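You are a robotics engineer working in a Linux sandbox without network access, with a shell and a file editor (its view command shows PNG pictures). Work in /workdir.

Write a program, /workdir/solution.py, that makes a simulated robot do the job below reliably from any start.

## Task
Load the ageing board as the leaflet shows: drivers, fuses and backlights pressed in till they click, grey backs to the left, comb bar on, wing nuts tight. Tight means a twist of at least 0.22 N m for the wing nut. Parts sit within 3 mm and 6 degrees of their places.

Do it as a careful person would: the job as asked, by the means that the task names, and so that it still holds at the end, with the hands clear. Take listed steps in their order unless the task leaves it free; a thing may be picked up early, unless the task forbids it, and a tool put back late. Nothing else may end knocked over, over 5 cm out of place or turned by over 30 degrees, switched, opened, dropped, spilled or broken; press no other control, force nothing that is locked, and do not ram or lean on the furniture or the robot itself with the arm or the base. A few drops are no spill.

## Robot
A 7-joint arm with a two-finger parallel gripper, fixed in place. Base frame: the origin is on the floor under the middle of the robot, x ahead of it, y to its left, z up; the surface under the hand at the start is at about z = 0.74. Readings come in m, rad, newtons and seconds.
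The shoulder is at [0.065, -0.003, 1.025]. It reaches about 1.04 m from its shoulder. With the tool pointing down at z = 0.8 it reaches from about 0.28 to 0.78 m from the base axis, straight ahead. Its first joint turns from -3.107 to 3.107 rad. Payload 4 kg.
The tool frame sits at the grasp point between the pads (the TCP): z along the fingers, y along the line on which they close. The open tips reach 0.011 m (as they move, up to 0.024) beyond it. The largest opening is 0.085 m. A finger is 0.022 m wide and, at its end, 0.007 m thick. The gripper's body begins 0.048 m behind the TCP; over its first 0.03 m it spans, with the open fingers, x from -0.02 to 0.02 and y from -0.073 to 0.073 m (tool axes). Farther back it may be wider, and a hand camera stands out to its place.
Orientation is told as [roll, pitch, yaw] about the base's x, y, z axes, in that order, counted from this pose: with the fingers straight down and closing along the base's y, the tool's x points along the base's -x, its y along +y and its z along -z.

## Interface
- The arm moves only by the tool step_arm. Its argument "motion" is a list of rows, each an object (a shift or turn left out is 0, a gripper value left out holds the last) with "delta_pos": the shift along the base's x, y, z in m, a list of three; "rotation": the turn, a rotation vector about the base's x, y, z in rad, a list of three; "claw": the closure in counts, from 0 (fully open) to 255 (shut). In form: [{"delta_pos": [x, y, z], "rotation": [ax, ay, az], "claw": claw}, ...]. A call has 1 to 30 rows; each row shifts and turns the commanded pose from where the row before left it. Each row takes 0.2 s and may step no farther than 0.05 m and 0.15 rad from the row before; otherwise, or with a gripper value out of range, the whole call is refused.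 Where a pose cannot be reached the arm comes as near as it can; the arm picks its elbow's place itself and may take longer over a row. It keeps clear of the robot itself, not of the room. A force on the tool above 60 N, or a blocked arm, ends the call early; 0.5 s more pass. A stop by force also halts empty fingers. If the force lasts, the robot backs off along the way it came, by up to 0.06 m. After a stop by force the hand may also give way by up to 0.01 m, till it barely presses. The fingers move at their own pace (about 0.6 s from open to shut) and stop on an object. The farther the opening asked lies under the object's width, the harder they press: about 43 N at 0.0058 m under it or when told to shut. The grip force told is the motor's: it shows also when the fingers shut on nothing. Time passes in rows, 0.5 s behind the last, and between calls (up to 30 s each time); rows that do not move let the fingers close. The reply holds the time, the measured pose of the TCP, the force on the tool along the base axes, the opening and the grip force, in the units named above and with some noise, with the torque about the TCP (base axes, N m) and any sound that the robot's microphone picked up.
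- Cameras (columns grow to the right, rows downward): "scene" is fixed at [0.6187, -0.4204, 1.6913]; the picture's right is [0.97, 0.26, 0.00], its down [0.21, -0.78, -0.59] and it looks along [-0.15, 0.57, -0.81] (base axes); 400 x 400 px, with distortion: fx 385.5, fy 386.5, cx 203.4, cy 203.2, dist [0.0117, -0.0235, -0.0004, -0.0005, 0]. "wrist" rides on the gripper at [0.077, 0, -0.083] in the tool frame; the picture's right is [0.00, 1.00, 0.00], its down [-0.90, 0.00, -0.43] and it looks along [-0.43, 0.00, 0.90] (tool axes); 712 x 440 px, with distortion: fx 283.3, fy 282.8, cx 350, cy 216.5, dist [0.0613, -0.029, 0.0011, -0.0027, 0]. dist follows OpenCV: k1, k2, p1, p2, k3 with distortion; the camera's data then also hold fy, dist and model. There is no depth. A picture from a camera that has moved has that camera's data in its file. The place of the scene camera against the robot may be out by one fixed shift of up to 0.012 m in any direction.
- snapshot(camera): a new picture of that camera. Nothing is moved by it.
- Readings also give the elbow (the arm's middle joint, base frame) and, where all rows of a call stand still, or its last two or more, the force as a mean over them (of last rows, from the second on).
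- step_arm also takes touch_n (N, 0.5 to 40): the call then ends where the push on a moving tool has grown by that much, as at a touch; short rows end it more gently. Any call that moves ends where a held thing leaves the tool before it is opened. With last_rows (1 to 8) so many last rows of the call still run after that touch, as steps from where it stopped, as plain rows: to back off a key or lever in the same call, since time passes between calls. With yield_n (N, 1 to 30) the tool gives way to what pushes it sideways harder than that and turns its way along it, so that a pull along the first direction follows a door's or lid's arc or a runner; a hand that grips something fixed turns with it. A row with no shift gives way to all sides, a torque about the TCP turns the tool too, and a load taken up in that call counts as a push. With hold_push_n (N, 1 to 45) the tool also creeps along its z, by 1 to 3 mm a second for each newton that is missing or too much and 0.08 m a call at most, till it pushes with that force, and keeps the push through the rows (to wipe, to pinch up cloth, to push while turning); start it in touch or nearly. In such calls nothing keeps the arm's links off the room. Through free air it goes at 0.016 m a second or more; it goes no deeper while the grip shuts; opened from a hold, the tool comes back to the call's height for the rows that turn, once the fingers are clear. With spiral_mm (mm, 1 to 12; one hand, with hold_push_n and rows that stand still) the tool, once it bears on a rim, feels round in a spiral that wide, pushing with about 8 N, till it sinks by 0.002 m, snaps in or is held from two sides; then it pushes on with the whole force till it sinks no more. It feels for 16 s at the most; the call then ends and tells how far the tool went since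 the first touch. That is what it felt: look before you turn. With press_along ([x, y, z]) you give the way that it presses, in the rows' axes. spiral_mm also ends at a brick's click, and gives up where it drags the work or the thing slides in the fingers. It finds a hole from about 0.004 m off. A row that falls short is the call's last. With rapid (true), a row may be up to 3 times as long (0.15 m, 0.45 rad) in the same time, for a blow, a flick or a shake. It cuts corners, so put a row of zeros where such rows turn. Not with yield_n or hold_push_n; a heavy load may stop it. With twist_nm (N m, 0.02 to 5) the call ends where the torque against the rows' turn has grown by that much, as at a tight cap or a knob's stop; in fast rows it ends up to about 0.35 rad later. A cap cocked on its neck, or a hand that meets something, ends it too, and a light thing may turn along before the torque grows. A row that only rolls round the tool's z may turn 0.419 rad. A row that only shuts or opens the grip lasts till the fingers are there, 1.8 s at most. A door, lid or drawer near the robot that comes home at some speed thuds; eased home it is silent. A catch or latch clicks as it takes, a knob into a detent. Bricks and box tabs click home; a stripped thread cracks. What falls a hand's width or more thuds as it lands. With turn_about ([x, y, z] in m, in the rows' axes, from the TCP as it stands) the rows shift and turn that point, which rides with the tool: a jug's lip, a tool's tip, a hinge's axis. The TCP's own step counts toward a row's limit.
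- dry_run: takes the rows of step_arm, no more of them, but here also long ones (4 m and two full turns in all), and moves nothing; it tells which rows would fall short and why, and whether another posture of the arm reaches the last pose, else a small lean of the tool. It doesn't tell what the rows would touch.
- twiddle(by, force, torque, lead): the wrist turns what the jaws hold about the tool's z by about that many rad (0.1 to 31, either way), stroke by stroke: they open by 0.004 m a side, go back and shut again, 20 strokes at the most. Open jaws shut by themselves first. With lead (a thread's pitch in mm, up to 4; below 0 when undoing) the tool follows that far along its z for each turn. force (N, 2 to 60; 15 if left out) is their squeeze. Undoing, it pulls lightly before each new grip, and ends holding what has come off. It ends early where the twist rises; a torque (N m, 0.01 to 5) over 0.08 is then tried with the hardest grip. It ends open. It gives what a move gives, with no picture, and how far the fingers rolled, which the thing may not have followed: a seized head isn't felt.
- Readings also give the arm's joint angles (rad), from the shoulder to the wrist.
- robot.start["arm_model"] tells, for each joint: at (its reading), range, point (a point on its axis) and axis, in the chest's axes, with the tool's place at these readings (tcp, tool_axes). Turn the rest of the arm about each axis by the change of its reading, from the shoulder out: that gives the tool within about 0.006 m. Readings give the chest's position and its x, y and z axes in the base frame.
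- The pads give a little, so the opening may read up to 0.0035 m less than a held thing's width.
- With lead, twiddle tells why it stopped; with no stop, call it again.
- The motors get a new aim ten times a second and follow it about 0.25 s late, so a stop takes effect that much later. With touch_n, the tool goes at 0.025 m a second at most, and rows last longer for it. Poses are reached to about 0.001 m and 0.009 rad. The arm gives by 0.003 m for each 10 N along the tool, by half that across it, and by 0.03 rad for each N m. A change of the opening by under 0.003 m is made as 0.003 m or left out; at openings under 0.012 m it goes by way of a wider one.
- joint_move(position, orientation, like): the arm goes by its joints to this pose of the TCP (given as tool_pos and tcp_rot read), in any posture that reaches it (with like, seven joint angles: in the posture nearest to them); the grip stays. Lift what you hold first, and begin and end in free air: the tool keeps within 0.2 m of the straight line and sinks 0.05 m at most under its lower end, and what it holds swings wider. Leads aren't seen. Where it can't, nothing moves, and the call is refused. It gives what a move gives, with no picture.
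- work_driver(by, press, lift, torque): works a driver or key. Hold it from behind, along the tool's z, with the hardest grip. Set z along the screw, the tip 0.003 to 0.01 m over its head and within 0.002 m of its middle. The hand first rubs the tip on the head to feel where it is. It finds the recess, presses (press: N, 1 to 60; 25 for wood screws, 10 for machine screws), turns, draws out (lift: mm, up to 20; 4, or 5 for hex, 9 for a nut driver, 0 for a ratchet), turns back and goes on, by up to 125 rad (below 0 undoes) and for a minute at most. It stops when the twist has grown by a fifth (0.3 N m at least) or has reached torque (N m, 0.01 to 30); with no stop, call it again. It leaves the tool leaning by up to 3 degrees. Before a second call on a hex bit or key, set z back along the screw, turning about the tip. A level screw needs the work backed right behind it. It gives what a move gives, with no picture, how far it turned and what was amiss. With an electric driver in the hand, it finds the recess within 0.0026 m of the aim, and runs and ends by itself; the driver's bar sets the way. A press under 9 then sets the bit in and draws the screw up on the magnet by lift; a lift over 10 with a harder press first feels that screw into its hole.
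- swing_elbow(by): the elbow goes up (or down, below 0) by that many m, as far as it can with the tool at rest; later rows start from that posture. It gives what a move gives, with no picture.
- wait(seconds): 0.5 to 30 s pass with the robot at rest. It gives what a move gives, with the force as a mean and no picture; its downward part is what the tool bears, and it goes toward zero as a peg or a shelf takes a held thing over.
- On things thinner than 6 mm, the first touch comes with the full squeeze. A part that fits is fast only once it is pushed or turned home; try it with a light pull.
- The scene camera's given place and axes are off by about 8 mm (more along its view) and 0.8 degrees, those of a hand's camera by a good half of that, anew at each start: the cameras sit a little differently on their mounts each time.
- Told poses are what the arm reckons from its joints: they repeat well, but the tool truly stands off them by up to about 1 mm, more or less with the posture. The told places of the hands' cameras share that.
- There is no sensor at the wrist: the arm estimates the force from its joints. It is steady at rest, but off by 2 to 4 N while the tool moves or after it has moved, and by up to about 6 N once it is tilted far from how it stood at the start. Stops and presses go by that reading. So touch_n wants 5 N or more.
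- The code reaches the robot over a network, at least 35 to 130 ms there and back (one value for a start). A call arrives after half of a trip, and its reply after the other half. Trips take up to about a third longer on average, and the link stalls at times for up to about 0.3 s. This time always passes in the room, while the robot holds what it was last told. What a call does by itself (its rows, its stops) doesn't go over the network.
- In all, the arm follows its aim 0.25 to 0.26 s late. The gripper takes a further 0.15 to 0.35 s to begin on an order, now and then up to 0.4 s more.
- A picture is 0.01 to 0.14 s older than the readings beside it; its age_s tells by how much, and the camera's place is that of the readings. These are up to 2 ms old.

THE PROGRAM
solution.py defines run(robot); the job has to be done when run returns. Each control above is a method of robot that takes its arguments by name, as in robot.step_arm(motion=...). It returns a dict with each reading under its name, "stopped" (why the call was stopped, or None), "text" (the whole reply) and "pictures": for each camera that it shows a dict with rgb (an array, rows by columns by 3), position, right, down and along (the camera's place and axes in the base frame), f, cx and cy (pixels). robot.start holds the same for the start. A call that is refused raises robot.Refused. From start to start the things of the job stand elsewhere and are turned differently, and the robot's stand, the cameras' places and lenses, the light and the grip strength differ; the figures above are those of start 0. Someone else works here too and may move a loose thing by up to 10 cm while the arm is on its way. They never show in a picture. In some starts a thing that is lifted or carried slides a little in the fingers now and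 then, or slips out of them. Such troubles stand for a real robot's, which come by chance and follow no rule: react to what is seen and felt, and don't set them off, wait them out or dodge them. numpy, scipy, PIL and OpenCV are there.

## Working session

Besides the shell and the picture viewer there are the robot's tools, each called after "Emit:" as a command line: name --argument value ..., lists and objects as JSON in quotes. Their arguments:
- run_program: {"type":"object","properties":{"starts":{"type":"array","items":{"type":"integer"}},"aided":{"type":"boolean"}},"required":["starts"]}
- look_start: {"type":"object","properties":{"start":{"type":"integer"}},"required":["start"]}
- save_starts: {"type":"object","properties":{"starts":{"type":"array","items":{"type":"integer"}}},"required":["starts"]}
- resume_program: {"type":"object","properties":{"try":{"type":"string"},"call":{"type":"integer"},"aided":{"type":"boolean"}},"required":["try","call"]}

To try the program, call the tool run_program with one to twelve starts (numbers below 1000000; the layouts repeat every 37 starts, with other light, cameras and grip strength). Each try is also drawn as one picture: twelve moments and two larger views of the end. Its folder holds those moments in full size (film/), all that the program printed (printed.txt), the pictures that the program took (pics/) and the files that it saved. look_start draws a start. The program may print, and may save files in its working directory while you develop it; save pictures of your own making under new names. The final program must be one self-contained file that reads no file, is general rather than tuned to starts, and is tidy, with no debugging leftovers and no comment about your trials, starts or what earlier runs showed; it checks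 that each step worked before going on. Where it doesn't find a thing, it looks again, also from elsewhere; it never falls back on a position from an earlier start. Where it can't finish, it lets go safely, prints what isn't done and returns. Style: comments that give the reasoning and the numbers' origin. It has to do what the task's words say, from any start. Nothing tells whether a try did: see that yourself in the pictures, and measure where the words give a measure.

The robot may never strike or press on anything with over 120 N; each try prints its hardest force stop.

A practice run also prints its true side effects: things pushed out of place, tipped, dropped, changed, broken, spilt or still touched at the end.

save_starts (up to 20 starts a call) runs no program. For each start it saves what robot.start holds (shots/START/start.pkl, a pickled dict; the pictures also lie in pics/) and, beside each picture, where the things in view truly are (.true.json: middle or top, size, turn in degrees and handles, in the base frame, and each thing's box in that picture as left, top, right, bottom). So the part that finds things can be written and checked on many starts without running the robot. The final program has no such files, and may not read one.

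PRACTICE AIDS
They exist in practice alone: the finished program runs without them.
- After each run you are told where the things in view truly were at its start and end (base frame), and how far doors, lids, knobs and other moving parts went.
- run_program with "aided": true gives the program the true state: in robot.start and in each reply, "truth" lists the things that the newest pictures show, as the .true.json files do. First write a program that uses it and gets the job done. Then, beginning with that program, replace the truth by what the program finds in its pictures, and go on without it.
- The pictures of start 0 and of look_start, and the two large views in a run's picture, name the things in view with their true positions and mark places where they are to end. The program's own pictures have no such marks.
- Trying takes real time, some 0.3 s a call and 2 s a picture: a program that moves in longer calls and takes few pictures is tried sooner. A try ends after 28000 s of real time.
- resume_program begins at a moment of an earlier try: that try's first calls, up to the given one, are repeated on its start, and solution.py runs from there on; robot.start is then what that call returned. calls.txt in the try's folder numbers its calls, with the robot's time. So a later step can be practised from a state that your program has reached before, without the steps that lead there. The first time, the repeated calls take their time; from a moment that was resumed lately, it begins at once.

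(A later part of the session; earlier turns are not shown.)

```bash
cd /workdir; ls runs | tail -20; cat mk.sh; cat exp/dbg.py; df -h /workdir | tail -1
```

```text
055_start25
055_start26
055_start27
055_start28
055_start29
055_start30
055_start31
055_start32
055_start33
055_start34
055_start35
056_start27
056_start34
056_start35
057_start27
057_start64
057_start71
057_start72
058_start27
058_start64
#!/bin/sh
# mk.sh [extra files]: development build with logging
cd /workdir && cat src/*.py exp/dbg.py "$@" > solution.py && python -m pyflakes solution.py 2>/dev/null | head; python -m py_compile solution.py


# ---- development logging (not part of the final program)
import pickle, time, traceback
np.set_printoptions(suppress=True, precision=2, linewidth=200)
_F=open('log.txt','w'); LOG=[]; _N=[0]; _T0=time.process_time(); JOB=[None]
def note(*a):
    _F.write(' '.join(map(str,a))+'\n'); _F.flush()
def pp(P): return 'None' if P is None else '%s %s'%(np.round(P.p*1e3,1),np.round(Rotation.from_matrix(P.R).as_euler('ZYX',degrees=True),1))
import warnings; warnings.filterwarnings('ignore',message='Gimbal')
def _st(o):
    if isinstance(o,Pose): return ('Pose',o.p,o.R)
    return o
_call=Arm.call
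def _dbg(self,name,**a):
    s=_call(self,name,**a); r=self.reply; _N[0]+=1
    if name=='swing_elbow': note('    #%d swing q=%s'%(_N[0],self.joints)); return s
    known=('mean force','time_s','tool_pos','tcp_rot','contact_force','wrist_torque','width','grasp_force','joint angles','elbow','chest','joints allow')
    extra=[l[:200] for l in r['text'].split('\n') if not l.startswith(known+('stops so far',))]
    extra=[('touch' if 'changed by as much as was asked' in l else l) for l in extra]
    e=(self.pose.p-self.aim.p)*1e3; er=turn_between(self.aim.R,self.pose.R)/DEG
    note('    #%d %s%s t=%.0f p=%s e=%s er=%s F=%s Tz=%s w=%.1f'%(_N[0],len(a['motion']) if 'motion' in a else name,{k:v for k,v in a.items() if k not in('motion','position','orientation','like','press_along')} or '',r['time_s'],np.round(np.array(r['tool_pos'])*1e3,1),e.round(1),er.round(1),self.force,r['wrist_torque'][2],r['width']*1e3),extra or '')
    return s
Arm.call=_dbg
class _Rob:
    def __init__(s,r): s._r=r
    def __getattr__(s,k): return getattr(s._r,k)
    def snapshot(s,**k):
        r=s._r.snapshot(**k); _N[0]+=1; s.truth=r.get('truth'); return r
_shoot=Eyes.shoot
def _sh(self):
    v=_shoot(self); v.n=_N[0]; v.truth=self.arm.robot.truth
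    b=self.bench; j=JOB[0]
    LOG.append(dict(n=v.n,gain=self.gain,mount=_st(self.mount),tool=_st(self.arm.pose),width=self.arm.width,truth=v.truth,q=self.arm.reply['joint angles'],
        fix=[_st(x) for x in (b.board,b.plate,b.rack,b.leaflet)],table=b.table,rim=b.rim and b.rim.points[b.rim.vertices],zones=b.zone_colours,specks=(b.specks.astype('f4'),b.speck_colours.astype('i1')),
        parts=[(p.kind.name,p.colour,_st(p.pose),p.fitted) for p in b.parts],held=(j.part.kind.name,_st(j.held)) if j.part else None))
    note('    #%d picture'%v.n)
    return v
Eyes.shoot=_sh
WORD={'driver':'driver','fuse':'fuse','backlight':'backlight','spacer tube':'tube','comb bar':'comb','wing nut':'nut'}
def vs(view,kind,pose):
    ts=[t for t in (view.truth or []) if WORD[kind.name] in t['name']]
    if not ts or pose is None: return ''
    t=min(ts,key=lambda t:np.linalg.norm(np.array(t['centre'])-pose(kind.middle)))
    return 'TRUTH %s d=%s tilt %s/%.0f yaw %s'%(t['name'][IN_VIEW],((np.array(t['centre'])-pose(kind.middle))*1e3).round(1),t['tilt'],pose.tilt/DEG,t['yaw'])
def _wrap(cls,name,after=None,before=None):
    f=getattr(cls,name)
    def g(*a,**k):
        if before: note(before(*a,**k))
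        t=time.process_time()
        try: r=f(*a,**k)
        except Trouble as e:
            note('  !! %s.%s: %r'%(cls.__name__,name,e)); raise
        if after: note(after(r,*a,**k),'(%.1fs)'%(time.process_time()-t))
        return r
    setattr(cls,name,g)
_wrap(Bench,'calibrate',lambda r,s,v,h:'CAL mount %s board %s'%(pp(r),pp(s.board)))
_wrap(Eyes,'survey',lambda r,s:'SURVEY %s specks %d cards %s'%([pp(s.bench.board.inv()@x) for x in (s.bench.plate,s.bench.rack,s.bench.leaflet)],len(s.bench.specks),[p.colour[0]+('' if p.pose.y@s.bench.board.x<0 else '!') for p in s.bench.parts if p.kind is CARD]))
_wrap(Eyes,'match',lambda r,s,v,im,p,g,h=():'  match #%d %s %s g=%d n=%d score %.2f %s %s'%(v[0].n,p.colour,p.kind.name,len(g),len(h),r[0],pp(r[1]),vs(v[-1],p.kind,r[1])))
_wrap(Eyes,'examine',before=lambda s,p,pt,*a,**k:'  examine for %s %s at %s'%(p.colour,p.kind.name,(pt*1e3).round()))
_wrap(Eyes,'refit',lambda r,s,v,p,*a,**k:'  refit #%d %s share %.2f moved %s rot %s %s'%(v.n,p.kind.name,r[1],((r[0](p.kind.middle)-p.middle)*1e3).round(1),(turn_between(p.pose.R,r[0].R)/DEG).round(1),vs(v,p.kind,r[0])))
_wrap(Eyes,'board_near',lambda r,s,v,slot,l:'  board_near #%d d=%s'%(v.n,(((r@slot.pose).p-(s.bench.board@slot.pose).p)*1e3).round(1)))
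_wrap(Eyes,'in_hand',lambda r,s,v,k,h,f,pr=False:'  in_hand #%d foot d(tool)=%s rot %s share %s %s'%(v.n,((r.p-h.p)*1e3).round(1),(turn_between(h.R,r.R)/DEG).round(1),'%.2f/%.2f'%(_SH[0],max(_SH)) if _SH else '',vs(v,k,s.arm.pose@r)),before=lambda *a:_SH.clear() or '    #in')
_SH=[]; _fp=fit_pose
def fit_pose(*a,**k):
    r=_fp(*a,**k); _SH.append(r[1]); return r
def _plan(r,s,ch):
    if r is None: return '  plan NONE %s'%pp(s.part.pose)
    g,end=r; ish=np.allclose(end.p,s.home.p); a=s.part.pose@g.hand; b=end@g.hand
    return '  plan %s w=%.0f/%.0f d=%.1f yaw %.0f lean %.0f roll %.0f -> %s yaw %.0f lean %.0f at %s tilt %.0f'%(s.kind.name,g.width*1e3,g.opening*1e3,g.depth*1e3,wrap(stance(a)[0]-bearing(a.p))/DEG,stance(a)[1]/DEG,np.arcsin(a.y[2])/DEG,'HOME' if ish else 'stage',wrap(stance(b)[0]-bearing(b.p))/DEG,stance(b)[1]/DEG,(end.p*1e3).round(),end.tilt/DEG)
_wrap(Planner,'plan',_plan)
_wrap(Job,'load',before=lambda s,slot:'== %s'%slot.name)
_wrap(Job,'pick'); _wrap(Job,'insert'); _wrap(Job,'secure'); _wrap(Mover,'go')
_wrap(Job,'line_up',lambda r,s,*a:'  line_up tool home %s'%(r.p*1e3).round(1))
for _m in ('plug','slide_on','start_thread'): _wrap(Job,_m,lambda r,s,tool,slot:'  seat %s %s d=%s'%(slot.name,r,((s.arm.pose.p-tool.p)*1e3).round(1)))
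_init=Job.__init__
def _ji(self,robot):
    _init(self,_Rob(robot)); JOB[0]=self
Job.__init__=_ji
_run=run
def run(robot):
    try: _run(robot)
    except Exception:
        note(traceback.format_exc()); print(traceback.format_exc()[-200:])
    note('END cpu %.0f'%(time.process_time()-_T0))
    pickle.dump(LOG,open('log.pkl','wb'))
_wrap(Eyes,'feel_board',lambda r,s:'FEEL %s %.1f'%(r,s.bench.board.p[2]*1e3))
_wrap(Job,'recover',lambda r,s,p:'  recovered likely %s'%pp(p.likely))
_wrap(Job,'set_down')
_wrap(Job,'tighten',lambda r,s:'  tighten %s'%r)
_wrap(Job,'push_home',lambda r,s,p:'  push_home %s'%s.clicked())
_wrap(Job,'load',lambda r,s,slot:'  loaded' if r else 'FAILED %s'%slot.name)
_wrap(Planner,'shove',lambda r,s:'  drag '+str(r and (pp(r[0]),(r[1]*1e3).round())))
_wrap(Job,'shove')
_wrap(Bench,'enter',lambda r,s,p,pose,v:'  ENTER %s %s %s'%(p.colour,p.kind.name,pp(pose)))
_wrap(Arm,'push',lambda r,s,f:'  push %d F=%s %s'%(f,s.force,'CLICK' if 'snap' in s.sounds else ''))
_print=print
def print(*a):
    note('PRINT',*a)
    if not a[0].startswith('At the'): _print(*a)
_wrap(Mover,'touch',lambda r,s,*a:'  touch %.1f'%(r*1e3))
_wrap(Mover,'unwind',before=lambda s:'  UNWIND %s'%s.arm.joints)
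_wrap(Job,'sink',lambda r,s,tool,*a:'  sink %s d=%s'%(r,((s.arm.pose.p-tool.p)*1e3).round(1)))
def _tb(name):
    f=getattr(Job,name)
    def g(s):
        try: return f(s)
        except Trouble: raise
        except Exception: note('CRASH',traceback.format_exc()); raise
    setattr(Job,name,g)
for _m in ('work','put_back','withdraw'): _tb(_m)
_wrap(Planner,'blocker',lambda r,s,m:'  blocker %s'%(r and pp(r.pose)))
_wrap(Job,'put_aside',lambda r,s,t:'  put_aside %s %s'%(r,t and pp(t.pose)))
_wrap(Job,'lay_down',lambda r,s,*a:'  laid down')
_wrap(Job,'refuge',lambda r,s:'  refuge %s'%('origin' if r is s.origin else pp(r)))
/dev/vda        252G  8.5G   73G  11% /
```

```bash
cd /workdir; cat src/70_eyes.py
```

```text
# ---------------------------------------------------------------- looking

class Eyes:
    """Takes pictures with the hand camera, and finds and measures things in them."""

    # Sight lines in the tool frame that pass the open fingers: one for a single picture, and three
    # that are 35 to 45 degrees apart for measuring in depth.
    AHEAD = [unit([-0.2, 0, 1])]
    TRIPLE = [unit([-0.1, 0.45, 1]), unit([-0.6, 0, 1]), unit([-0.1, -0.45, 1])]
    # Points to look at (board frame) that cover the table as far as the arm reaches.
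    SURVEY = [(-0.3, -0.12), (-0.5, 0), (-0.25, 0.1), (0, 0.1), (0, -0.12), (0.22, -0.12), (0.22, 0.12),
              (0.42, 0.12), (0.42, -0.12)]

    def __init__(self, mover):
        self.mover, self.arm, self.bench = mover, mover.arm, mover.bench
        self.mount, self.gain = Pose(), np.ones(3)

    def shoot(self):
        """A picture, balanced by the table top: exposure and colour cast change between pictures."""
        picture = self.arm.robot.snapshot(camera="wrist")["pictures"]["wrist"]
        colours = np.asarray(picture["rgb"], float)[::3, ::3, :3].reshape(-1, 3)
        r, g, b = (colours * self.gain).T
        teal = (g > 1.5 * r) & (b > 0.72 * g) & (b < 1.1 * g) & (g > 25)
        if teal.mean() > 0.04:
            self.gain = TABLE_COLOUR / np.median(colours[teal], axis=0)
        return View(picture, hand_boxes(self.arm.width)[IN_VIEW].at(self.arm.pose), self.gain, self.mount)

    def viewpoints(self, point, lines, heights, sides=(0, 40, -40, 80, -80, 120, -120),
                   leans=(15, 25, 35, 45, 5, -10), part=None):
        """Poses, all turned alike, from which the camera sees the point along each of the lines.
        Poses with something else in the way are taken only if there are no others."""
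        obstacles, hand = self.bench.obstacles(margin=0).grown(12 * MM), hand_boxes(FULL_OPEN)
        screens = self.bench.known(part).grown(6 * MM) if self.bench.leaflet else Boxes.around()
        screens = screens[screens.p[:, 2] + screens.extent()[:, 2] > point[2] + 0.04].planes()
        for hidden, height, side, lean in itertools.product((0, 1, 3), heights, sides, leans):
            R = hand_axes(heading(bearing(point) + side * DEG), lean * DEG)
            eyes = [point + sight * height / sight[2] for sight in lines @ R.T]
            poses = [pose_with(R, CAMERA, eye) for eye in eyes]
            if (sum(blocked(eye, point[None], screens)[0] for eye in eyes) <= hidden
                    and all(self.mover.possible(pose, hand, obstacles) for pose in poses)):
                return poses
        return []

    def look(self, point, lines, heights, **options):
        """Pictures of the point along the lines. Far out, the hand has to turn anew for each."""
        views = []
        for pose in (self.viewpoints(point, lines, heights, **options)
                     or sum((self.viewpoints(point, [line], heights, **options) for line in lines), [])):
            with contextlib.suppress(Trouble):      # the other pictures may do
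                self.mover.go(pose, FULL_OPEN)
                views.append(self.shoot())
        return views

    def scan(self, height, shift=(0, 0)):
        """Pictures from all over the table."""
        return [view for x, y in self.SURVEY for view in
                self.look(self.bench.board([x + shift[0], y + shift[1], -0.02]), self.AHEAD, [height, 0.42])]

    def map_table(self, views):
        self.bench.map_specks(views, flat_pose(self.bench.board.p, bearing(self.bench.board.x)), 0.7, 0.4)

    def feel_board(self):
        """Pictures can hardly tell a lower board from a camera that sits lower on the hand, so the
        board's height is taken from a light touch on a bare part of it."""
        bench = self.bench
        rise = self.mover.touch(bench.board @ flat_pose(mm(0, -15, 0)), 6 * MM)
        self.mover.rise()
        if abs(rise) < 5 * MM:
            bench.board = bench.board.raised(rise)
        return abs(rise) < 5 * MM

    def spot_board(self):
        """Looks from high up till a picture shows the board, and returns that. The arm goes there by its
        joints, which also takes it out of an awkward posture."""
        arm, bench = self.arm, self.bench
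        arm.climb(bench.table + 0.4)
        for x, y in ((0.55, 0.1), (0.6, 0.2), (0.35, 0.45), (0.5, -0.3)):
            for pose in self.viewpoints(np.array([x, y, bench.table]), self.AHEAD, [0.55, 0.5]):
                with contextlib.suppress(Trouble):
                    arm.joint_move(pose, arm.kinematics.angles(pose.p, pose.R))
            if bench.find_board([view := self.shoot()]):
                return view
        raise Trouble("the board was not found")

    def survey(self):
        """Finds the fixtures, calibrates the camera on the board, and maps the loose things."""
        bench = self.bench
        views = [self.spot_board()] + self.scan(0.42)
        if not bench.find_surroundings(views):
            bench.leaflet = None
            views += self.scan(0.48, (-0.1, 0.05))
            if not bench.find_surroundings(views):
                raise Trouble("the parts' holders were not found")
        bench.take_stock(views)
        # The camera's seat shows only between views in which the hand is turned very differently.
        for side, leans in ((-90, (45, 35, 25)), (-90, (-10, 0)), (0, (20,)), (90, (-10, 0)), (90, (45, 35, 25))):
            sides = [(bearing(bench.board.y) - bearing(bench.board.p)) / DEG + side]
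            views += self.look(bench.board.p, self.AHEAD, [0.22, 0.26, 0.3], sides=sides, leans=leans)
        self.mount = bench.calibrate(views, 5)
        bench.take_stock(views)
        if self.feel_board():
            self.mount = bench.calibrate(views, 0.02)
        bench.find_rim(views)
        bench.fit_surroundings(views, (8, 5, 3, 2))
        bench.take_stock(views)
        self.map_table(views)

    # Loose parts.

    def match(self, views, images, part, guesses, heap=()):
        """Fits the part's model from each guess, and narrows the guesses down. Returns the best pose
        and its score: the share of its outline that lies on edges, less what the evidence in
        `images` speaks against it, and less a little for specks of the heap that it leaves unexplained."""
        kind, screens = part.kind, self.bench.known(part)
        screens = screens.near(guesses[0].p, 0.2)

        def judged(guess, shift, swing, reaches, wary=False):
            pose, score = fit_pose(views, kind.model, guess, shift, swing, reaches, kind.middle,
                                   screens=screens, spacing=max(3, 60 * kind.radius), wary=wary)
            score -= 0.2 * np.mean([not view.sees(view.pixels(pose([kind.middle])))[0] for view in views])
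            # The true pose has a support of 0 (a nut, with its hole) to 1; edges of other things give -0.3 or less.
            score -= np.interp(self.bench.support(views, images, part, pose), (-0.5, -0.1, 0.5), (0.5, 0.1, 0))
            if len(heap):
                score -= 0.5 * (1 - kind.boxes.at(pose).grown(5 * MM).holds(heap + 7 * MM * UP).mean())
            return score, pose

        for keep, *freedom in ((10, (5, 5, 2), (4, 4, 8), (9, 5)), (3, (2, 2, 2), (6, 6, 5), (5, 4, 3)),
                               (1, (1, 1, 1), (3, 3, 3), (3, 2))):
            fits = sorted((judged(guess, *freedom) for guess in guesses), key=lambda f: -f[0])[:keep]
            if kind is BAR and keep > 3:
                fits = [judged(centred_bar(views, pose, screens), *freedom) for _, pose in fits]
            guesses = [pose for _, pose in fits]
        score, pose = fits[0]
        if kind is TUBE and pose.tilt > 20 * DEG:       # it is round, so its x may as well be level
            pose = pose.turned(turn_onto(pose.x, level(np.cross(UP, pose.z))), pose.p)
        if kind is BAR:
            pose = grooved_bar(views, pose, screens)
        if kind.clicks:
            # Only the blade tells which way round the part is. Where that is hidden, a part that has
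            # not gone far enough to tumble is as it was before.
            near = 0.1 if kind is CARD else 0.01
            stayed = part.likely and span(pose(kind.middle) - part.likely(kind.middle)) < near
            _, pose = max((judged(pose @ flip, (0.3, 0.3, 0.3), (0.5, 0.5, 0.5), (3, 2), True) for flip in kind.flips),
                          key=lambda f: f[0] + (0.01 * (f[1].R * part.likely.R).sum() if stayed else 0))
        # That a part lies flat tells its height and tilt better than the pictures do.
        if flat := self.bench.laid_flat(kind, pose):
            flat_score, flat = judged(flat, (1.5, 1.5, 0.05), (0.05, 0.05, 2), (4, 3, 2))
            if flat_score > score - 0.1:
                return max(score, flat_score), flat
        return score, pose

    def sightings(self, views, part, point):
        """What the views may show at the point, as (score, pose, part); the quickest tests come first."""
        bench, size = self.bench, part.kind.radius + 0.1
        images = functools.cache(lambda some: [bench.evidence(view, some) for view in views])
        bench.map_specks(views, flat_pose(point), size, size)
        if part.likely and span(part.likely(part.kind.middle) - point) < 0.01:
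            yaws = range(0, 180, 15) if part.kind is NUT else [0]       # a nut may have turned on its stud
            yield *self.match(views, images(part), part, [part.likely @ Pose(R=turn(UP * a * DEG)) for a in yaws]), part
        # Any of the missing parts, lying flat on a heap of specks of its colour.
        for other in {(p.kind, p.colour): p for p in [*bench.parts, part] if p.pose is None}.values():
            for heap in [h for h in bench.heaps(other) if span(h.mean(0) - point) < other.kind.radius + 0.01][:1]:
                long_way = bearing(np.linalg.eigh(np.cov(heap[:, :2].T))[1][:, 1])
                guesses = other.kind.lying(bench.under(heap.mean(0)), long_way)
                yield *self.match(views, images(other), other, guesses, heap), other
        # The part itself, further off or propped up on something.
        for spots in bench.glimpses(views, images(part), part, point)[:3]:
            guesses = bench.tumbled(views, images(part), part.kind, spots)[:100]
            flat = part.kind.lying(bench.under(guesses[0](part.kind.middle)), bearing(guesses[0].z))
            yield *self.match(views, images(part), part, flat + guesses), part

    def credible(self, views, part, pose):
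        """Whether a sighting is not that of a like part whose place is known, nor of a driver of another colour."""
        middle = pose(part.kind.middle)
        if any(p.pose and p.kind is part.kind and np.linalg.norm(p.middle - middle) < 3 * MM for p in self.bench.parts):
            return False
        return part.kind is not DRIVER or lamp_colour(colour_at(views, middle[None])) == part.colour

    def examine(self, part, point, side=0):
        """Looks closely at a point where the part may be, and enters whichever missing part is there.
        The right model mostly scores over 0.7 and a wrong one under 0.5; a doubtful case gets a
        second look from another side."""
        heights, views = np.array([0.17, 0.21, 0.26, 0.32]) + max(0, part.kind.radius - 0.09), []
        for more, enough in ((0, 0.7), (70, 0.58)):
            sides = sorted(range(-120, 121, 40), key=lambda s: abs(wrap((s - side - more) * DEG)))
            views += self.look(point, self.TRIPLE, heights, sides=sides, part=part)
            best = (0, None, None)
            for score, pose, other in self.sightings(views, part, point) if views else ():
                if self.credible(views, other, pose):
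                    best = max(best, (score, other, pose), key=lambda sighting: sighting[0])
                if best[0] > 0.8:
                    break
            score, other, pose = best
            if score > enough:
                return self.bench.enter(other, pose, views)
            if score < 0.35:
                break
            point = pose(other.kind.middle)

    def leads(self, part, tried):
        """Points at which the part may be, the best first: where it is likely to be, then the heaps of
        specks of its colour. A heap counts for less if it has been looked at before, or if it is on the
        board, where most are glare. Every other time, so does one far from the likely place."""
        likely, worths = part.likely(part.kind.middle) if part.likely else None, {}
        for heap in self.bench.heaps(part):
            point = heap.mean(0) + 7 * MM * UP
            worths[np.log(min(len(heap), 2000 * part.kind.radius)) - 2 * (point[2] > self.bench.table + 0.02)
                   - (10 * span(point - likely) if part.likely and len(tried) % 2 else 0)
                   - 2 * sum(span(point - other) < 0.03 for other in tried)] = point
        return [likely] * bool(part.likely) + [worths[worth] for worth in sorted(worths, reverse=True)]

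    def find(self, part):
        """Follows the leads to a part; then it maps the whole table again, from nearer and from other
        places, and follows them from other sides."""
        tried = []
        for height, shift, side in ((None, None, 0), (0.36, (0.03, 0.03), -70), (0.28, (-0.06, -0.03), 70),
                                    (0.28, (0.1, 0.08), -30)):
            if part.pose is None and height:
                self.map_table(self.scan(height, shift))
            first = len(tried)
            while part.pose is None and len(tried) < first + 4:
                points = [p for p in self.leads(part, tried) if all(span(p - t) > 0.015 for t in tried[first:])]
                if not points:
                    break
                tried.append(points[0])
                self.examine(part, points[0], side)
        return part.pose is not None

    # Measuring from one picture.

    def refit(self, view, part):
        """The part's pose and the share of its outline that the view bears out. One picture tells
        little about depth and tilt, so these are held to what is known; only in its holder may a
        part lean either way on its foot."""
        kind, pose, screens = part.kind, part.pose, self.bench.known(part)
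        pivot, axes, swing, guesses = kind.middle, np.eye(3), (0.3, 0.3, 0.7), [pose]
        if kind is BAR:
            guesses.append(centred_bar([view], pose, screens))
        elif kind.play and not part.measured:
            pivot, axes, swing = np.zeros(3), pose.R, (kind.play / 2, 0.1, 1)
            guesses += [pose @ Pose(R=turn(EX * lean * kind.play * DEG)) for lean in (-1, 1)]
        return max((fit_pose([view], kind.model, guess, (1.5, 1.5, 0.4), swing, (8, 5, 3, 2), pivot, axes,
                             screens=screens) for guess in guesses), key=lambda f: f[1])

    def confirm(self, part):
        """Whether a part that has just been let go is seen in its pose: from here, or on a closer look."""
        pose, part.measured = part.pose, True
        if self.refit(self.shoot(), part)[1] > 0.4:
            return True
        part.doubt(pose)
        return self.find(part) and np.linalg.norm(part.middle - pose(part.kind.middle)) < 3 * MM

    def board_near(self, view, slot, load):
        """The board's pose as it looks from here. This takes out the arm's own error, which is up
        to 1 mm and changes with its posture."""
        bench = self.bench
        pose, share = fit_pose([view], BOARD.model, bench.board, (1, 1, 0.5), (0.05, 0.05, 0.15), (5, 3, 2),
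                               slot.pose.p * [1, 1, 0], screens=load + bench.placed(), spacing=5)
        return pose if share > 0.4 else bench.board

    @staticmethod
    def edge_on(view, pose, pads, pressed):
        """Corrects the pose of a backlight that is held by its faces. It shows only as a strip, and only
        the strip's lower end tells whether it has moved. Of a clear move, up to 6 mm are put down to
        a slide, unless it has been pressed; the rest to a turn between the pads."""
        corner = pose(mm(19 * np.sign(pose.x @ (view.pose.p - pads)), 0, 8))
        outwards = unit(np.cross(pose.y, corner - view.pose.p))
        outwards *= -np.sign(outwards @ pose.z)
        steps = np.arange(-12, 15, 0.2) * MM
        colours = view.sample(view.pixels(corner + steps[:, None] * outwards)[None], view.rgb)[0]
        drops = (colours[:-8] - colours[8:]) @ unit(colours[0])
        drops *= np.cumsum(np.cumsum(drops > 30) > 0) < 12      # the first real edge, and not one behind it
        if drops.max() < 30:
            return pose
        beyond = steps[drops.argmax() + 4]
        slid = min(beyond / -outwards[2], 6 * MM) * (beyond > MM and not pressed)
        angle = (beyond + slid * outwards[2]) / (np.cross(pose.y, corner - pads) @ outwards)
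        return pose.raised(-slid).turned(pose.y * angle, pads)

    def in_hand(self, view, kind, held, first, pressed=False):
        """The held part's pose in the tool frame. It can have slid down between the pads at any time
        since it was taken with the tool at `first`. Only a press can also have pushed it up, or turned
        it between them. The greater the change, the better it has to fit the picture."""
        if kind is BAR:     # its ends are out of view, and its sides alone tell nothing new
            return held
        tool = self.arm.pose
        pads = tool([0, 0, tip_reach(self.arm.width) - 5 * MM])
        sight = unit(pads - view.pose.p)

        def fitted(slid=0, up=UP, turned=0):
            # Beside the dark pads an edge can seem 1 px off, which in depth would make 5 mm. So the fit
            # hardly moves the part along the line of sight, and near misses count as hits.
            guess = (tool @ held).shifted(-slid * MM * up).turned(tool.y * turned * DEG, pads)
            axes = np.column_stack([np.cross(tool.y, sight), tool.y, sight])
            pose, share = fit_pose([view], kind.model, guess, (0.8, 0.3, 0.3), (0.4, 2 if turned else 0.8, 0.3),
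                                   (4, 3, 3), guess.inv()(pads), axes, tolerance=1.8)
            share -= (0.04 + 0.1 * (up @ sight) ** 16 + 0.01 * abs(slid)) * (slid != 0)
            return share - (0.15 + 0.005 * abs(turned)) * (turned != 0), pose

        if kind is CARD and abs(held.y[1]) > 0.9 and max(held.z[2], tool.z[2]) < -0.96:
            return tool.inv() @ self.edge_on(view, fitted()[1], pads, pressed)
        ups = [rising(tool), tool.R @ first.R.T @ rising(first)]
        ups = [*ups, unit(sum(ups))] if ups[0] @ ups[1] < 0.9 else ups[:1]
        slides = [(0, UP)] + list(itertools.product((3, 6, 9), ups)) + [(-3, ups[0]), (-6, ups[0])] * pressed
        fits = [fitted(*slide, turned) for slide in slides for turned in ((0, -7, 7, -14, 14) if pressed else (0,))]
        pose = max([(0.3, tool @ held)] + fits, key=lambda f: f[0])[1]
        if kind is CARD and abs(held.y[1]) < 0.5:       # face on, its tab tells which way round it is
            shares = [fit_pose([view], kind.model, pose @ flip, (0.1,) * 3, (0.1,) * 3, (2,), wary=True)[1]
                      for flip in kind.flips]
            if max(shares) > max(shares[0] + 0.06, 0.7):
                pose = pose @ kind.flips[np.argmax(shares)]
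        return tool.inv() @ pose
```

```bash
cd /workdir && cat exp/t85.py; echo ------; cat exp/t36.py; echo ------; cat exp/np.py; echo -----; cat exp/mc4.py; echo ----; cat sm.py; cat exp/sub.py
```

```text
exec(open('/workdir/exp/mc2.py').read())
ims=[]
for yaw in (65,245):
    j=state('056_start27',77); b=j.bench
    p=[q for q in b.parts if q.kind is DRIVER and q.colour=='white'][0]; slot=leaflet_steps(b.zone_colours)[0]
    p.pose=DRIVER.resting(turn(UP*yaw*DEG)@DRIVER.rests[0],np.array([.949,.212,b.table])); b.keep_specks(span(b.specks-p.middle)>0.04)
    print(yaw,*simulate(j,p,slot,yaw,ims),flush=True)
montage(ims,4)
------
# t36.py run:n ... : why there is no plan (first NOPLAN at or after picture n)
__name__='x'
import os
exec(open('/workdir/exp/np.py').read()); exec(open('/workdir/exp/t26.py').read().split("exec(open('/workdir/exp/dev.py').read())")[1].split("if __name__")[0])
def case(a):
    run,n=a.split(':'); run=run.replace('s','_start'); n=int(n); k=None
    for l in open(f'/workdir/runs/{run}/log.txt'):
        m=re.match(r'    #(\d+) picture',l)
        if m: k=int(m[1])
        if l.startswith('== '): slot=l[3:].strip()
        if l.startswith('  ENTER') and k>=n: break
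    ns=[e['n'] for e in loadlog(run) if e['n']>=k]
    return scene(run,k,slot,parse_pose(l))
if 'quiet' not in globals():
  ims=[]
  for a in sys.argv[1:]:
    j,p,slot=case(a); b=j.bench; HOME[0]=b.board@slot.pose; P=Planner(j.mover,p,HOME[0])
    G=list(grasps_of(p.kind,p.pose,b.under(p.middle)[2],p.kind.grips+p.kind.spare_grips,SHIFTS))
    t=time.time(); d=P.topple() or P.shove(); t=time.time()-t
    print(a,p.kind.name,pp(p.pose),'spots',len(P.spots),'holders',len(b.empty_holders(p)),len(G),collections.Counter(why(P,g,p.pose) for g in G).most_common(5),show(P.plan(0),p),d and ((d[1]*1e3).round(),round(stance(d[0])[1]/DEG)),'%.0fs'%t)
    im=topview(j,p,float(os.environ.get("W",0.15)),float(os.environ.get("S",1100)),d and p.kind.boxes.at(p.pose.shifted(d[1]))+hand_boxes(MM)[[0,4,9]].at(d[0])); cv2.putText(im,a,(5,20),0,0.5,(0,0,255),1); ims.append(im)
  montage(ims,4)
------
exec(open('/workdir/exp/dev.py').read())
import re,collections
def parse_pose(s):
    a,b=re.findall(r'\[(.*?)\]',s)[:2]
    return Pose(np.array(a.split(),float)*MM,Rotation.from_euler('ZYX',np.array(b.split(),float),degrees=True).as_matrix())
def noplans(run):
    n=None; slot=None; out=[]
    for l in open(f'/workdir/runs/{run}/log.txt'):
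        m=re.match(r'    #(\d+) picture',l)
        if m: n=int(m[1])
        if l.startswith('== '): slot=l[3:].strip()
        if l.startswith('  plan NONE'):
            P=parse_pose(l)
            if not out or out[-1][2]!=slot or np.linalg.norm(out[-1][3].p-P.p)>5*MM: out.append((run,n,slot,P))
    return out
def scene(run,n,name,P):
    j=state(run,n); b=j.bench
    slot=[s for s in leaflet_steps(b.zone_colours) if s.name==name][0]
    ps=[p for p in b.parts if (p.kind,p.colour,p.fitted)==(slot.kind,slot.colour,False)]
    p=min(ps,key=lambda p:0.01 if p.pose is None else np.linalg.norm(p.pose.p-P.p))
    b.enter(p,P,[view_of(run,e) for e in [e for e in loadlog(run) if e['n']<=n][-3:]])
    return j,p,slot
def topview(j,p,half=0.15,s=1400,extra=None):
    b=j.bench; c=p.middle; im=np.full((int(2*half*s),)*2+(3,),255,'u1')
    def px(q): return np.rint(np.column_stack([(c[1]-q[:,1]+half)*s,(c[0]-q[:,0]+half)*s])).astype(np.int32)
    def dr(B,col,fill=False):
        for k in np.argsort(B.p[:,2]+B.extent()[:,2]):
            q=B.corners()[k]; h=cv2.convexHull(px(q))
            if fill:
                g=int(np.clip(230-(q[:,2].max()-b.table)*2000,40,230)); cv2.fillConvexPoly(im,h,(g,g,g))
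            cv2.polylines(im,[h],True,col,1)
    dr(b.tops()+b.known(p),(0,0,0),True); dr(p.kind.boxes.at(p.pose),(0,0,255))
    for q in px(b.specks): cv2.circle(im,tuple(map(int,q)),1,(255,0,0),-1)
    if extra is not None: dr(extra,(0,160,0))
    return im
def why(P,g,pose):
    tool=pose@g.hand; hand=hand_boxes(g.opening)+hand_boxes(g.width); K=P.mover.arm.kinematics
    hit=[k%14 for k in range(28) if hand[[k]].at(tool).meets(P.obstacles)]
    if hit: return 'hit:'+'+'.join(sorted({('pad','l1','l2','l3')[h%4] if h<8 else ('knuckle','body','wrist','wrist','cam','cam2')[h-8] for h in hit}))
    if K.strain(tool.p,tool.R)>=0.6: return 'strain'
    if K.forearm(tool).meets(P.obstacles): return 'forearm'
    return 'ok' if P.works(g,pose) else 'rise'
CASES=[c for r in (sys.argv[1:] if __name__=='__main__' and sys.argv[1:] and 'start' in sys.argv[1] else ['025_start%d'%s for s in (0,3,6,7)]) for c in noplans(r)]
if __name__=='__main__':
    ims=[]
    for k,c in enumerate(CASES):
        j,p,slot=scene(*c); b=j.bench; P=Planner(j.mover,p,b.board@slot.pose)
        G=list(grasps_of(p.kind,p.pose,b.under(p.middle)[2],p.kind.grips+p.kind.spare_grips,SHIFTS))
        print(k,c[:3],pp(c[3]),'r=%.2f'%span(p.middle),len(G),collections.Counter(why(P,g,p.pose) for g in G[::3]).most_common(4))
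        im=topview(j,p,0.12 if p.kind is not BAR else 0.2,1400 if p.kind is not BAR else 840); cv2.putText(im,str(k),(5,20),0,0.7,(0,0,255),2); ims.append(im)
    montage(ims,4)
_scene=scene
def scene(*c):
    j,p,slot=_scene(*c)
    if p.kind is TUBE: p.pose=p.pose.turned(turn_onto(p.pose.x,level(np.cross(UP,p.pose.z))),p.pose.p)
    return j,p,slot
-----
exec(open('/workdir/exp/mc2.py').read())
RUNS=['039_start%d'%s for s in (163,186,187,191,192,193)]+['040_start197']
for seed in range(int(sys.argv[1]),int(sys.argv[2]),2):
    rng=np.random.default_rng(seed)
    j,p,slot=setup(RUNS[seed%len(RUNS)],19); b=j.bench
    b.keep_specks(np.zeros(len(b.specks),bool))
    while True:
        q=b.plate.p+np.append(rng.uniform(-0.17,0.17,2),0)
        if span(q-b.plate.p)>0.17 or span(q)>0.925: continue
        P=NUT.resting(turn(UP*rng.uniform(0,6.28))@NUT.rests[rng.choice([2,3,4])],b.under(q))
        if NUT.boxes.at(P).grown(-2.5*MM).meets(b.known(p)+b.tops()) or b.inland(q[None])[0]<0.03: continue
        break
    p.pose=P; p.measured=True
    print(seed,'r=%.3f'%span(p.middle),(b.plate.inv()(p.middle)[:2]*1e3).round(),*simulate(j,p,slot,seed),flush=True)
----
import sys,re,glob
# sm.py run...: one line for each slot that had a trouble
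for pat in sys.argv[1:]:
  for d in sorted(glob.glob('/workdir/runs/%s*'%pat)):
    t=open(d+'/log.txt').read(); last=re.findall(r' t=(\d+)',t)
    print('##',d.split('/')[-1],'t',last[-1],'unwinds',t.count('UNWIND'),'forcestops',t.count('passed its limit'),'Traceback'*('Traceback' in t))
    for sec in t.split('\n== ')[1:]:
        L=sec.split('\n'); ev=[]; n=None; n0=None; best=None
        for l in L[1:]:
            m=re.match(r'    #(\d+)',l)
            if m: n=m[1]; n0=n0 or n; continue
            if l.startswith('  DROP'): ev.append('DROP'+l.split()[1][0])
            elif l.startswith('  !!'):
                x=re.sub(r".*Trouble\(.",'',l); x=re.sub(r'a move was stopped: (stopped in row \d+: )?|; the comm.*|.\)$','',x)
                x='slip' if 'left the tool' in x and 'harness' not in x else None if 'harness' in x else '!'+re.sub(r'the (\w+ )?(driver|fuse( of the \w+ zone)?|backlight( \d)?|wing nut|spacer tube|comb bar) ?','',x)[:26]
                if x and (not ev or ev[-1].split('#')[0]!=x): ev.append(x+'#'+str(n))
            elif l.startswith('  drag'): ev.append('noshove' if 'None' in l else 'SHOVE')
            elif l.startswith('  topple'): ev.append('TOPPLE')
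            elif l.startswith('  examine'): ev.append('x')
            elif l.startswith('  match'):
                m=re.search(r'score (\S+) \[(.*?)\] \[(.*?)\]',l); s=float(m[1])
                if s>0.3 and ev and (ev[-1]=='x' or ev[-1][0]=='x' and s>float(ev[-1][1:4])): ev[-1]='x%3.0f'%(s*100) if 0 else 'x%.2f'%s
            elif l.startswith('  plan'):
                m=re.search(r'w=(\d+)/\d+ d=(\S+) yaw \S+ lean (\S+) roll (\S+) -> (\w+) yaw \S+ lean (\S+)',l)
                ev.append('(w%s d%s %s%s>%s%s)'%(m[1],m[2],m[3],'' if abs(int(m[4]))<5 else 'r'+m[4],m[6],m[5][0]) if m else 'NOPLAN')
            elif l.startswith('  seat') and ' False ' in l: ev.append('miss')
            elif l.startswith('  push_home'): ev.append('push'+l.split()[1][0])
            elif l.startswith('FAILED'): ev.append('FAILED')
        if any(e[0] in '!mpFNsS' for e in ev) or sum(e[0]=='x' for e in ev)>1+sum(e[0]=='(' for e in ev):
            out=[]
            for e in ev:
                if len(out)<22: out.append(e)
            print('  %s #%s:'%(L[0].replace('backlight','card').replace('of the ',''),n0),' '.join(out) ,'...'+ev[-1] if len(ev)>22 else '')
def sub(f,a,b):
    f='/workdir/'+f; s=open(f).read(); assert s.count(a)==1,(f,a,s.count(a)); open(f,'w').write(s.replace(a,b))
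def between(f,a,z,b):
    f='/workdir/'+f; s=open(f).read(); assert s.count(a)==1,(f,a,s.count(a)); i=s.index(a); k=s.index(z,i) if z else len(s); open(f,'w').write(s[:i]+b+s[k:])
```

```bash
cd /workdir && cat exp/mc2.py; cat exp/shv.py; python sm.py 058 057_start71 057_start72
```

```text
exec(open('/workdir/exp/mc.py').read())
def simulate(j,p,slot,seed,ims=None):
    rng=np.random.default_rng(seed); b=j.bench; out=[]; HOME[0]=b.board@slot.pose
    for _ in range(8):
        t=time.time(); P=Planner(j.mover,p,HOME[0])
        if P.plan(0): return out+['PLAN']
        if tube:=P.blocker(lambda o:o.plan(0)) or not P.shove() and P.blocker(Planner.shove):
            for spot in b.free_spots(tube,tube.middle,0.1):
                if step:=Planner(j.mover,tube,flat_pose(spot)).plan(0):
                    tube.pose=flat_pose(spot); out.append('TUBE%s%s(%.0fs)'%('' if np.allclose(step[1].p,spot) else '?',(b.board.inv()(spot)[:2]*1e3).round(),time.time()-t)); break
            else: out.append('tubestuck')
            if step: continue
        d=P.shove()
        if ims is not None: ims.append(topview(j,p,0.25,600,d and p.kind.boxes.at(p.pose.shifted(d[1]))+hand_boxes(MM)[[0,4,9]].at(d[0])))
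        if not d: return out+['STUCK']
        out.append('push%s/%.0f(%.0fs)'%((d[1][:2]*1e3).round(),np.arccos(-d[0].z[2])/DEG,time.time()-t)); p.pushes.append((p.middle,unit(d[1])))
        solid=(b.known(p)+b.tops()); w=unit(d[1]); L=np.linalg.norm(d[1])*rng.uniform(0.6,1); da=rng.uniform(-30,30)*DEG
        for k in range(int(L/MM)):
            q=p.pose.shifted(w*MM).turned(UP*da*MM/L,p.middle)
            if solid.grown(-0.5*MM).holds(q(p.kind.shell[::6])).sum()>solid.grown(-0.5*MM).holds(p.pose(p.kind.shell[::6])).sum(): break
            p.pose=q
        p.pose=p.kind.resting(p.pose.R,b.under(p.middle))
    return out+['LOOP']
if sys.argv[0].endswith('mc2.py'):
  ims=[]
  for seed in map(int,sys.argv[1:]):
    j,p,slot=sample(seed); print(seed,'r=%.3f'%span(p.middle),*simulate(j,p,slot,seed,ims),flush=True)
  if ims: montage(ims[:20],5)
# outcome of each shove: asked length, moved length
import re,sys,glob,numpy as np
for f in sorted(sum((glob.glob('/workdir/runs/%03d_*/log.txt'%int(a)) for a in sys.argv[1:]),[])):
    last=None; d=None; out=[]; stop=''
    for l in open(f):
        if l.startswith('== '): slot=l[3:].strip()
        if l.startswith('  plan NONE'): last=np.array(re.findall(r'\[(.*?)\]',l)[0].split(),float)
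        if l.startswith('  drag ('): d=np.array(re.search(r'array\(\[(.*?)\]',l)[1].split(','),float); stop=''
        if "{'touch_n': 15}" in l and "'touch'" in l: stop='!'
        if l.startswith('  ENTER'):
            p=np.array(re.findall(r'\[(.*?)\]',l)[0].split(),float)
            if d is not None: out.append('%s %.0f>%s%s'%(slot.split()[-1] if 'back' not in slot else 'card',np.linalg.norm(d),'%.0f'%np.linalg.norm(p-last) if last is not None else '?',stop)); d=None
            last=p
        if l.startswith('== '): last=None
    if out: print(f.split('/')[-2],', '.join(out))
## 058_start27 t 2863 unwinds 0 forcestops 0 
  white driver #86: NOPLAN NOPLAN NOPLAN NOPLAN SHOVE x0.95 NOPLAN NOPLAN NOPLAN NOPLAN SHOVE x1.00 NOPLAN NOPLAN NOPLAN NOPLAN noshove SHOVE (w18 d10.7 30>30H) x0.76 NOPLAN NOPLAN ...(w14 d10.9 50>-40H)
  orange driver #293: (w22 d5.3 55>-35s) slip#305 x0.98 (w30 d3.5 55>-35s) x0.93 (w14 d11.0 -35>55H) 
  fuse green zone #390: (w5 d5.0 0>0H) slip#396 x0.87 (w5 d6.9 5r-10>5H) 
  right spacer tube #653: (w18 d10.9 0>0H) !there is no clear way for #660 x0.71 (w18 d10.9 5>5H) 
  left wing nut #735: (w38 d6.5 40>-35s) slip#746 x0.83 NOPLAN SHOVE x0.87 NOPLAN SHOVE x0.84 NOPLAN SHOVE x0.85 NOPLAN SHOVE x0.85 NOPLAN SHOVE x0.81 NOPLAN SHOVE x x ...FAILED
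  left wing nut #1133: x x x x x x x x x x x x x x x x FAILED 
## 058_start64 t 2611 unwinds 0 forcestops 0 
  white driver #86: NOPLAN NOPLAN NOPLAN NOPLAN SHOVE x0.98 NOPLAN NOPLAN NOPLAN NOPLAN SHOVE x0.99 NOPLAN NOPLAN NOPLAN NOPLAN SHOVE x0.97 NOPLAN NOPLAN NOPLAN NOPLAN ...(w14 d11.0 50>-40H)
  fuse white zone #492: (w5 d9.2 5>5H) slip#500 x0.80 (w19 d4.0 -5>-5s) x0.82 (w19 d3.1 50>-40s) (w5 d9.2 5>5H) 
  white card 1 #611: (w3 d10.9 0>-0H) slip#617 x0.93 (w3 d10.6 10r-5>9H) 
  white card 2 #646: (w3 d10.9 0>-0H) slip#652 x0.94 (w3 d10.9 0>-3H) 
  orange card 2 #791: (w3 d10.9 0>-0H) slip#797 x0.99 (w3 d10.1 5>5H) 
  right spacer tube #867: (w18 d10.7 15>15H) slip#874 x0.70 (w18 d10.9 15>15H) 
## 057_start71 t 1212 unwinds 0 forcestops 0 Traceback
  left wing nut #641: NOPLAN 
## 057_start72 t 1818 unwinds 0 forcestops 0 
  fuse orange zone #287: (w5 d9.2 -5>-5H) slip#295 x0.87 (w5 d7.8 -15>-25H) 
  left spacer tube #514: (w18 d10.9 -0>-0H) slip#520 x0.79 (w18 d10.9 5>5H) 
  comb bar #562: (w24 d5.6 -5>-5H) slip#571 x0.90 (w14 d5.8 -5>-7s) slip#588 x0.89 (w14 d4.5 0>0s) slip#606 x0.85 (w14 d5.8 -5>-7s) x0.97 (w24 d7.0 0>0H) 
```

```bash
cd /workdir && python sm.py 054 044 | grep -E "##|nut" | cut -c1-330
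```

```text
## 054_start222 t 1869 unwinds 0 forcestops 0 
  left wing nut #621: (w37 d2.2 20>20s) SHOVE x0.83 (w37 d3.4 -0>63s) !is not in the fingers as i#654 x0.83 (w38 d5.0 -5>-4s) x0.85 (w38 d4.4 55>-38s) x0.80 (w38 d10.7 0>-0H) 
## 054_start223 t 1814 unwinds 0 forcestops 0 
  left wing nut #569: (w38 d5.4 -30>32s) x0.81 (w38 d10.7 0>-0H) slip#601 x0.82 (w16 d6.8 15>15s) x0.81 (w38 d4.1 -40>19s) x0.84 (w38 d4.5 -40>53s) x0.86 (w38 d10.7 0>-0H) 
## 054_start224 t 1659 unwinds 0 forcestops 0 
## 054_start225 t 1767 unwinds 0 forcestops 0 
## 054_start228 t 1975 unwinds 0 forcestops 0 
  right wing nut #754: NOPLAN SHOVE x x x0.71 (w38 d2.0 -25r6>56s) SHOVE x0.71 (w37 d3.2 -5>-6s) slip#813 x0.81 NOPLAN SHOVE x0.78 (w37 d3.5 0>63s) !is not in the fingers as i#852 x0.75 (w38 d10.7 -0>0H) 
## 054_start229 t 2333 unwinds 0 forcestops 0 
  left wing nut #840: NOPLAN SHOVE x0.84 (w37 d2.9 0>0s) SHOVE x0.80 (w37 d3.3 -0>62s) x0.80 (w38 d10.7 -0>-0H) 
## 054_start230 t 1579 unwinds 0 forcestops 0 
## 054_start231 t 1807 unwinds 0 forcestops 0 
  left wing nut #602: (w38 d3.6 -10>52s) SHOVE x0.79 (w37 d3.8 -0>62s) !is not in the fingers as i#630 x0.79 (w38 d4.7 -15>-15s) x0.84 (w38 d10.7 -0>-0H) 
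## 054_start232 t 2340 unwinds 0 forcestops 0 
  left wing nut #811: (w38 d1.8 10>-21s) SHOVE x x x0.33 x0.85 NOPLAN SHOVE x0.82 (w37 d3.8 -0>-0s) x0.90 (w37 d3.9 -0>62s) x0.79 (w38 d10.7 -0>-0H) 
## 054_start234 t 1688 unwinds 0 forcestops 0 
## 054_start235 t 1796 unwinds 0 forcestops 0 
  right wing nut #728: (w38 d3.6 10>-21s) SHOVE x0.75 (w37 d3.5 -0>64s) !is not in the fingers as i#758 x0.79 (w38 d10.7 0>-0H) 
## 054_start237 t 2207 unwinds 0 forcestops 0 
  left wing nut #664: (w38 d3.6 -10>52s) SHOVE x0.81 (w37 d4.2 -10>51s) slip#685 x0.82 (w38 d3.8 -30>63s) x0.79 (w38 d10.7 0>-0H) 
  right wing nut #852: NOPLAN SHOVE x0.83 (w37 d1.6 50>-25s) SHOVE x0.75 NOPLAN SHOVE x0.79 NOPLAN SHOVE x0.81 (w38 d4.2 -0>-1s) x0.82 (w38 d4.4 55>-39s) x0.82 (w38 d10.7 0>-0H) 
## 044_start200 t 2108 unwinds 0 forcestops 0 
  left wing nut #610: NOPLAN SHOVE x0.84 NOPLAN SHOVE x0.86 (w37 d2.5 5>67s) SHOVE x0.80 (w37 d2.1 10>10s) x0.78 (w37 d3.5 -5>58s) slip#682 x0.85 (w38 d6.3 -5>-5s) x0.88 (w38 d3.9 60>-33s) x0.83 (w38 d9.1 0>-0H) 
  right wing nut #837: (w38 d3.8 -5>57s) SHOVE x0.80 (w37 d3.6 -0>1s) x0.84 (w37 d3.5 0>64s) slip#889 x0.82 NOPLAN SHOVE x0.90 (w38 d4.7 20>20s) x0.81 (w38 d4.1 -40>54s) x0.80 (w38 d10.7 -0>-0H) 
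## 044_start207 t 3586 unwinds 0 forcestops 0 
  right wing nut #1294: (w38 d2.4 5>66s) SHOVE x0.80 (w38 d6.7 -0>-1s) x0.81 (w38 d4.3 -40>53s) x0.75 (w38 d10.7 -0>-0H) 
## 044_start208 t 1661 unwinds 0 forcestops 0 
## 044_start226 t 1601 unwinds 0 forcestops 0 
  left wing nut #567: (w38 d7.2 20>-42s) x0.81 (w38 d10.7 0>-0H) !is not where it was#592 x0.82 (w38 d10.7 -0>-0H) 
## 044_start227 t 1834 unwinds 0 forcestops 0 
  left wing nut #558: NOPLAN SHOVE x0.81 (w37 d2.5 -30>-28s) SHOVE x0.72 (w37 d3.3 -5>58s) !is not in the fingers as i#588 x0.86 (w38 d3.7 -35>58s) !is not in the fingers as i#612 x0.83 (w38 d5.7 -5>-5s) x0.83 (w38 d4.3 -40>53s) x0.79 (w38 d9.1 -0>-0H) 
## 044_start233 t 1776 unwinds 0 forcestops 0 
## 044_start236 t 2220 unwinds 0 forcestops 0 
## 044_start238 t 1697 unwinds 0 forcestops 0 
## 044_start243 t 1797 unwinds 0 forcestops 0 
## 044_start244 t 1820 unwinds 0 forcestops 0 
  right wing nut #743: (w38 d2.0 -40>22s) SHOVE x0.83 (w38 d6.2 -0>-1s) x0.90 (w38 d4.4 55>-38s) x0.81 (w38 d10.7 -0>-0H) 
## 044_start245 t 1569 unwinds 0 forcestops 0 
## 044_start272 t 2159 unwinds 0 forcestops 0 
```

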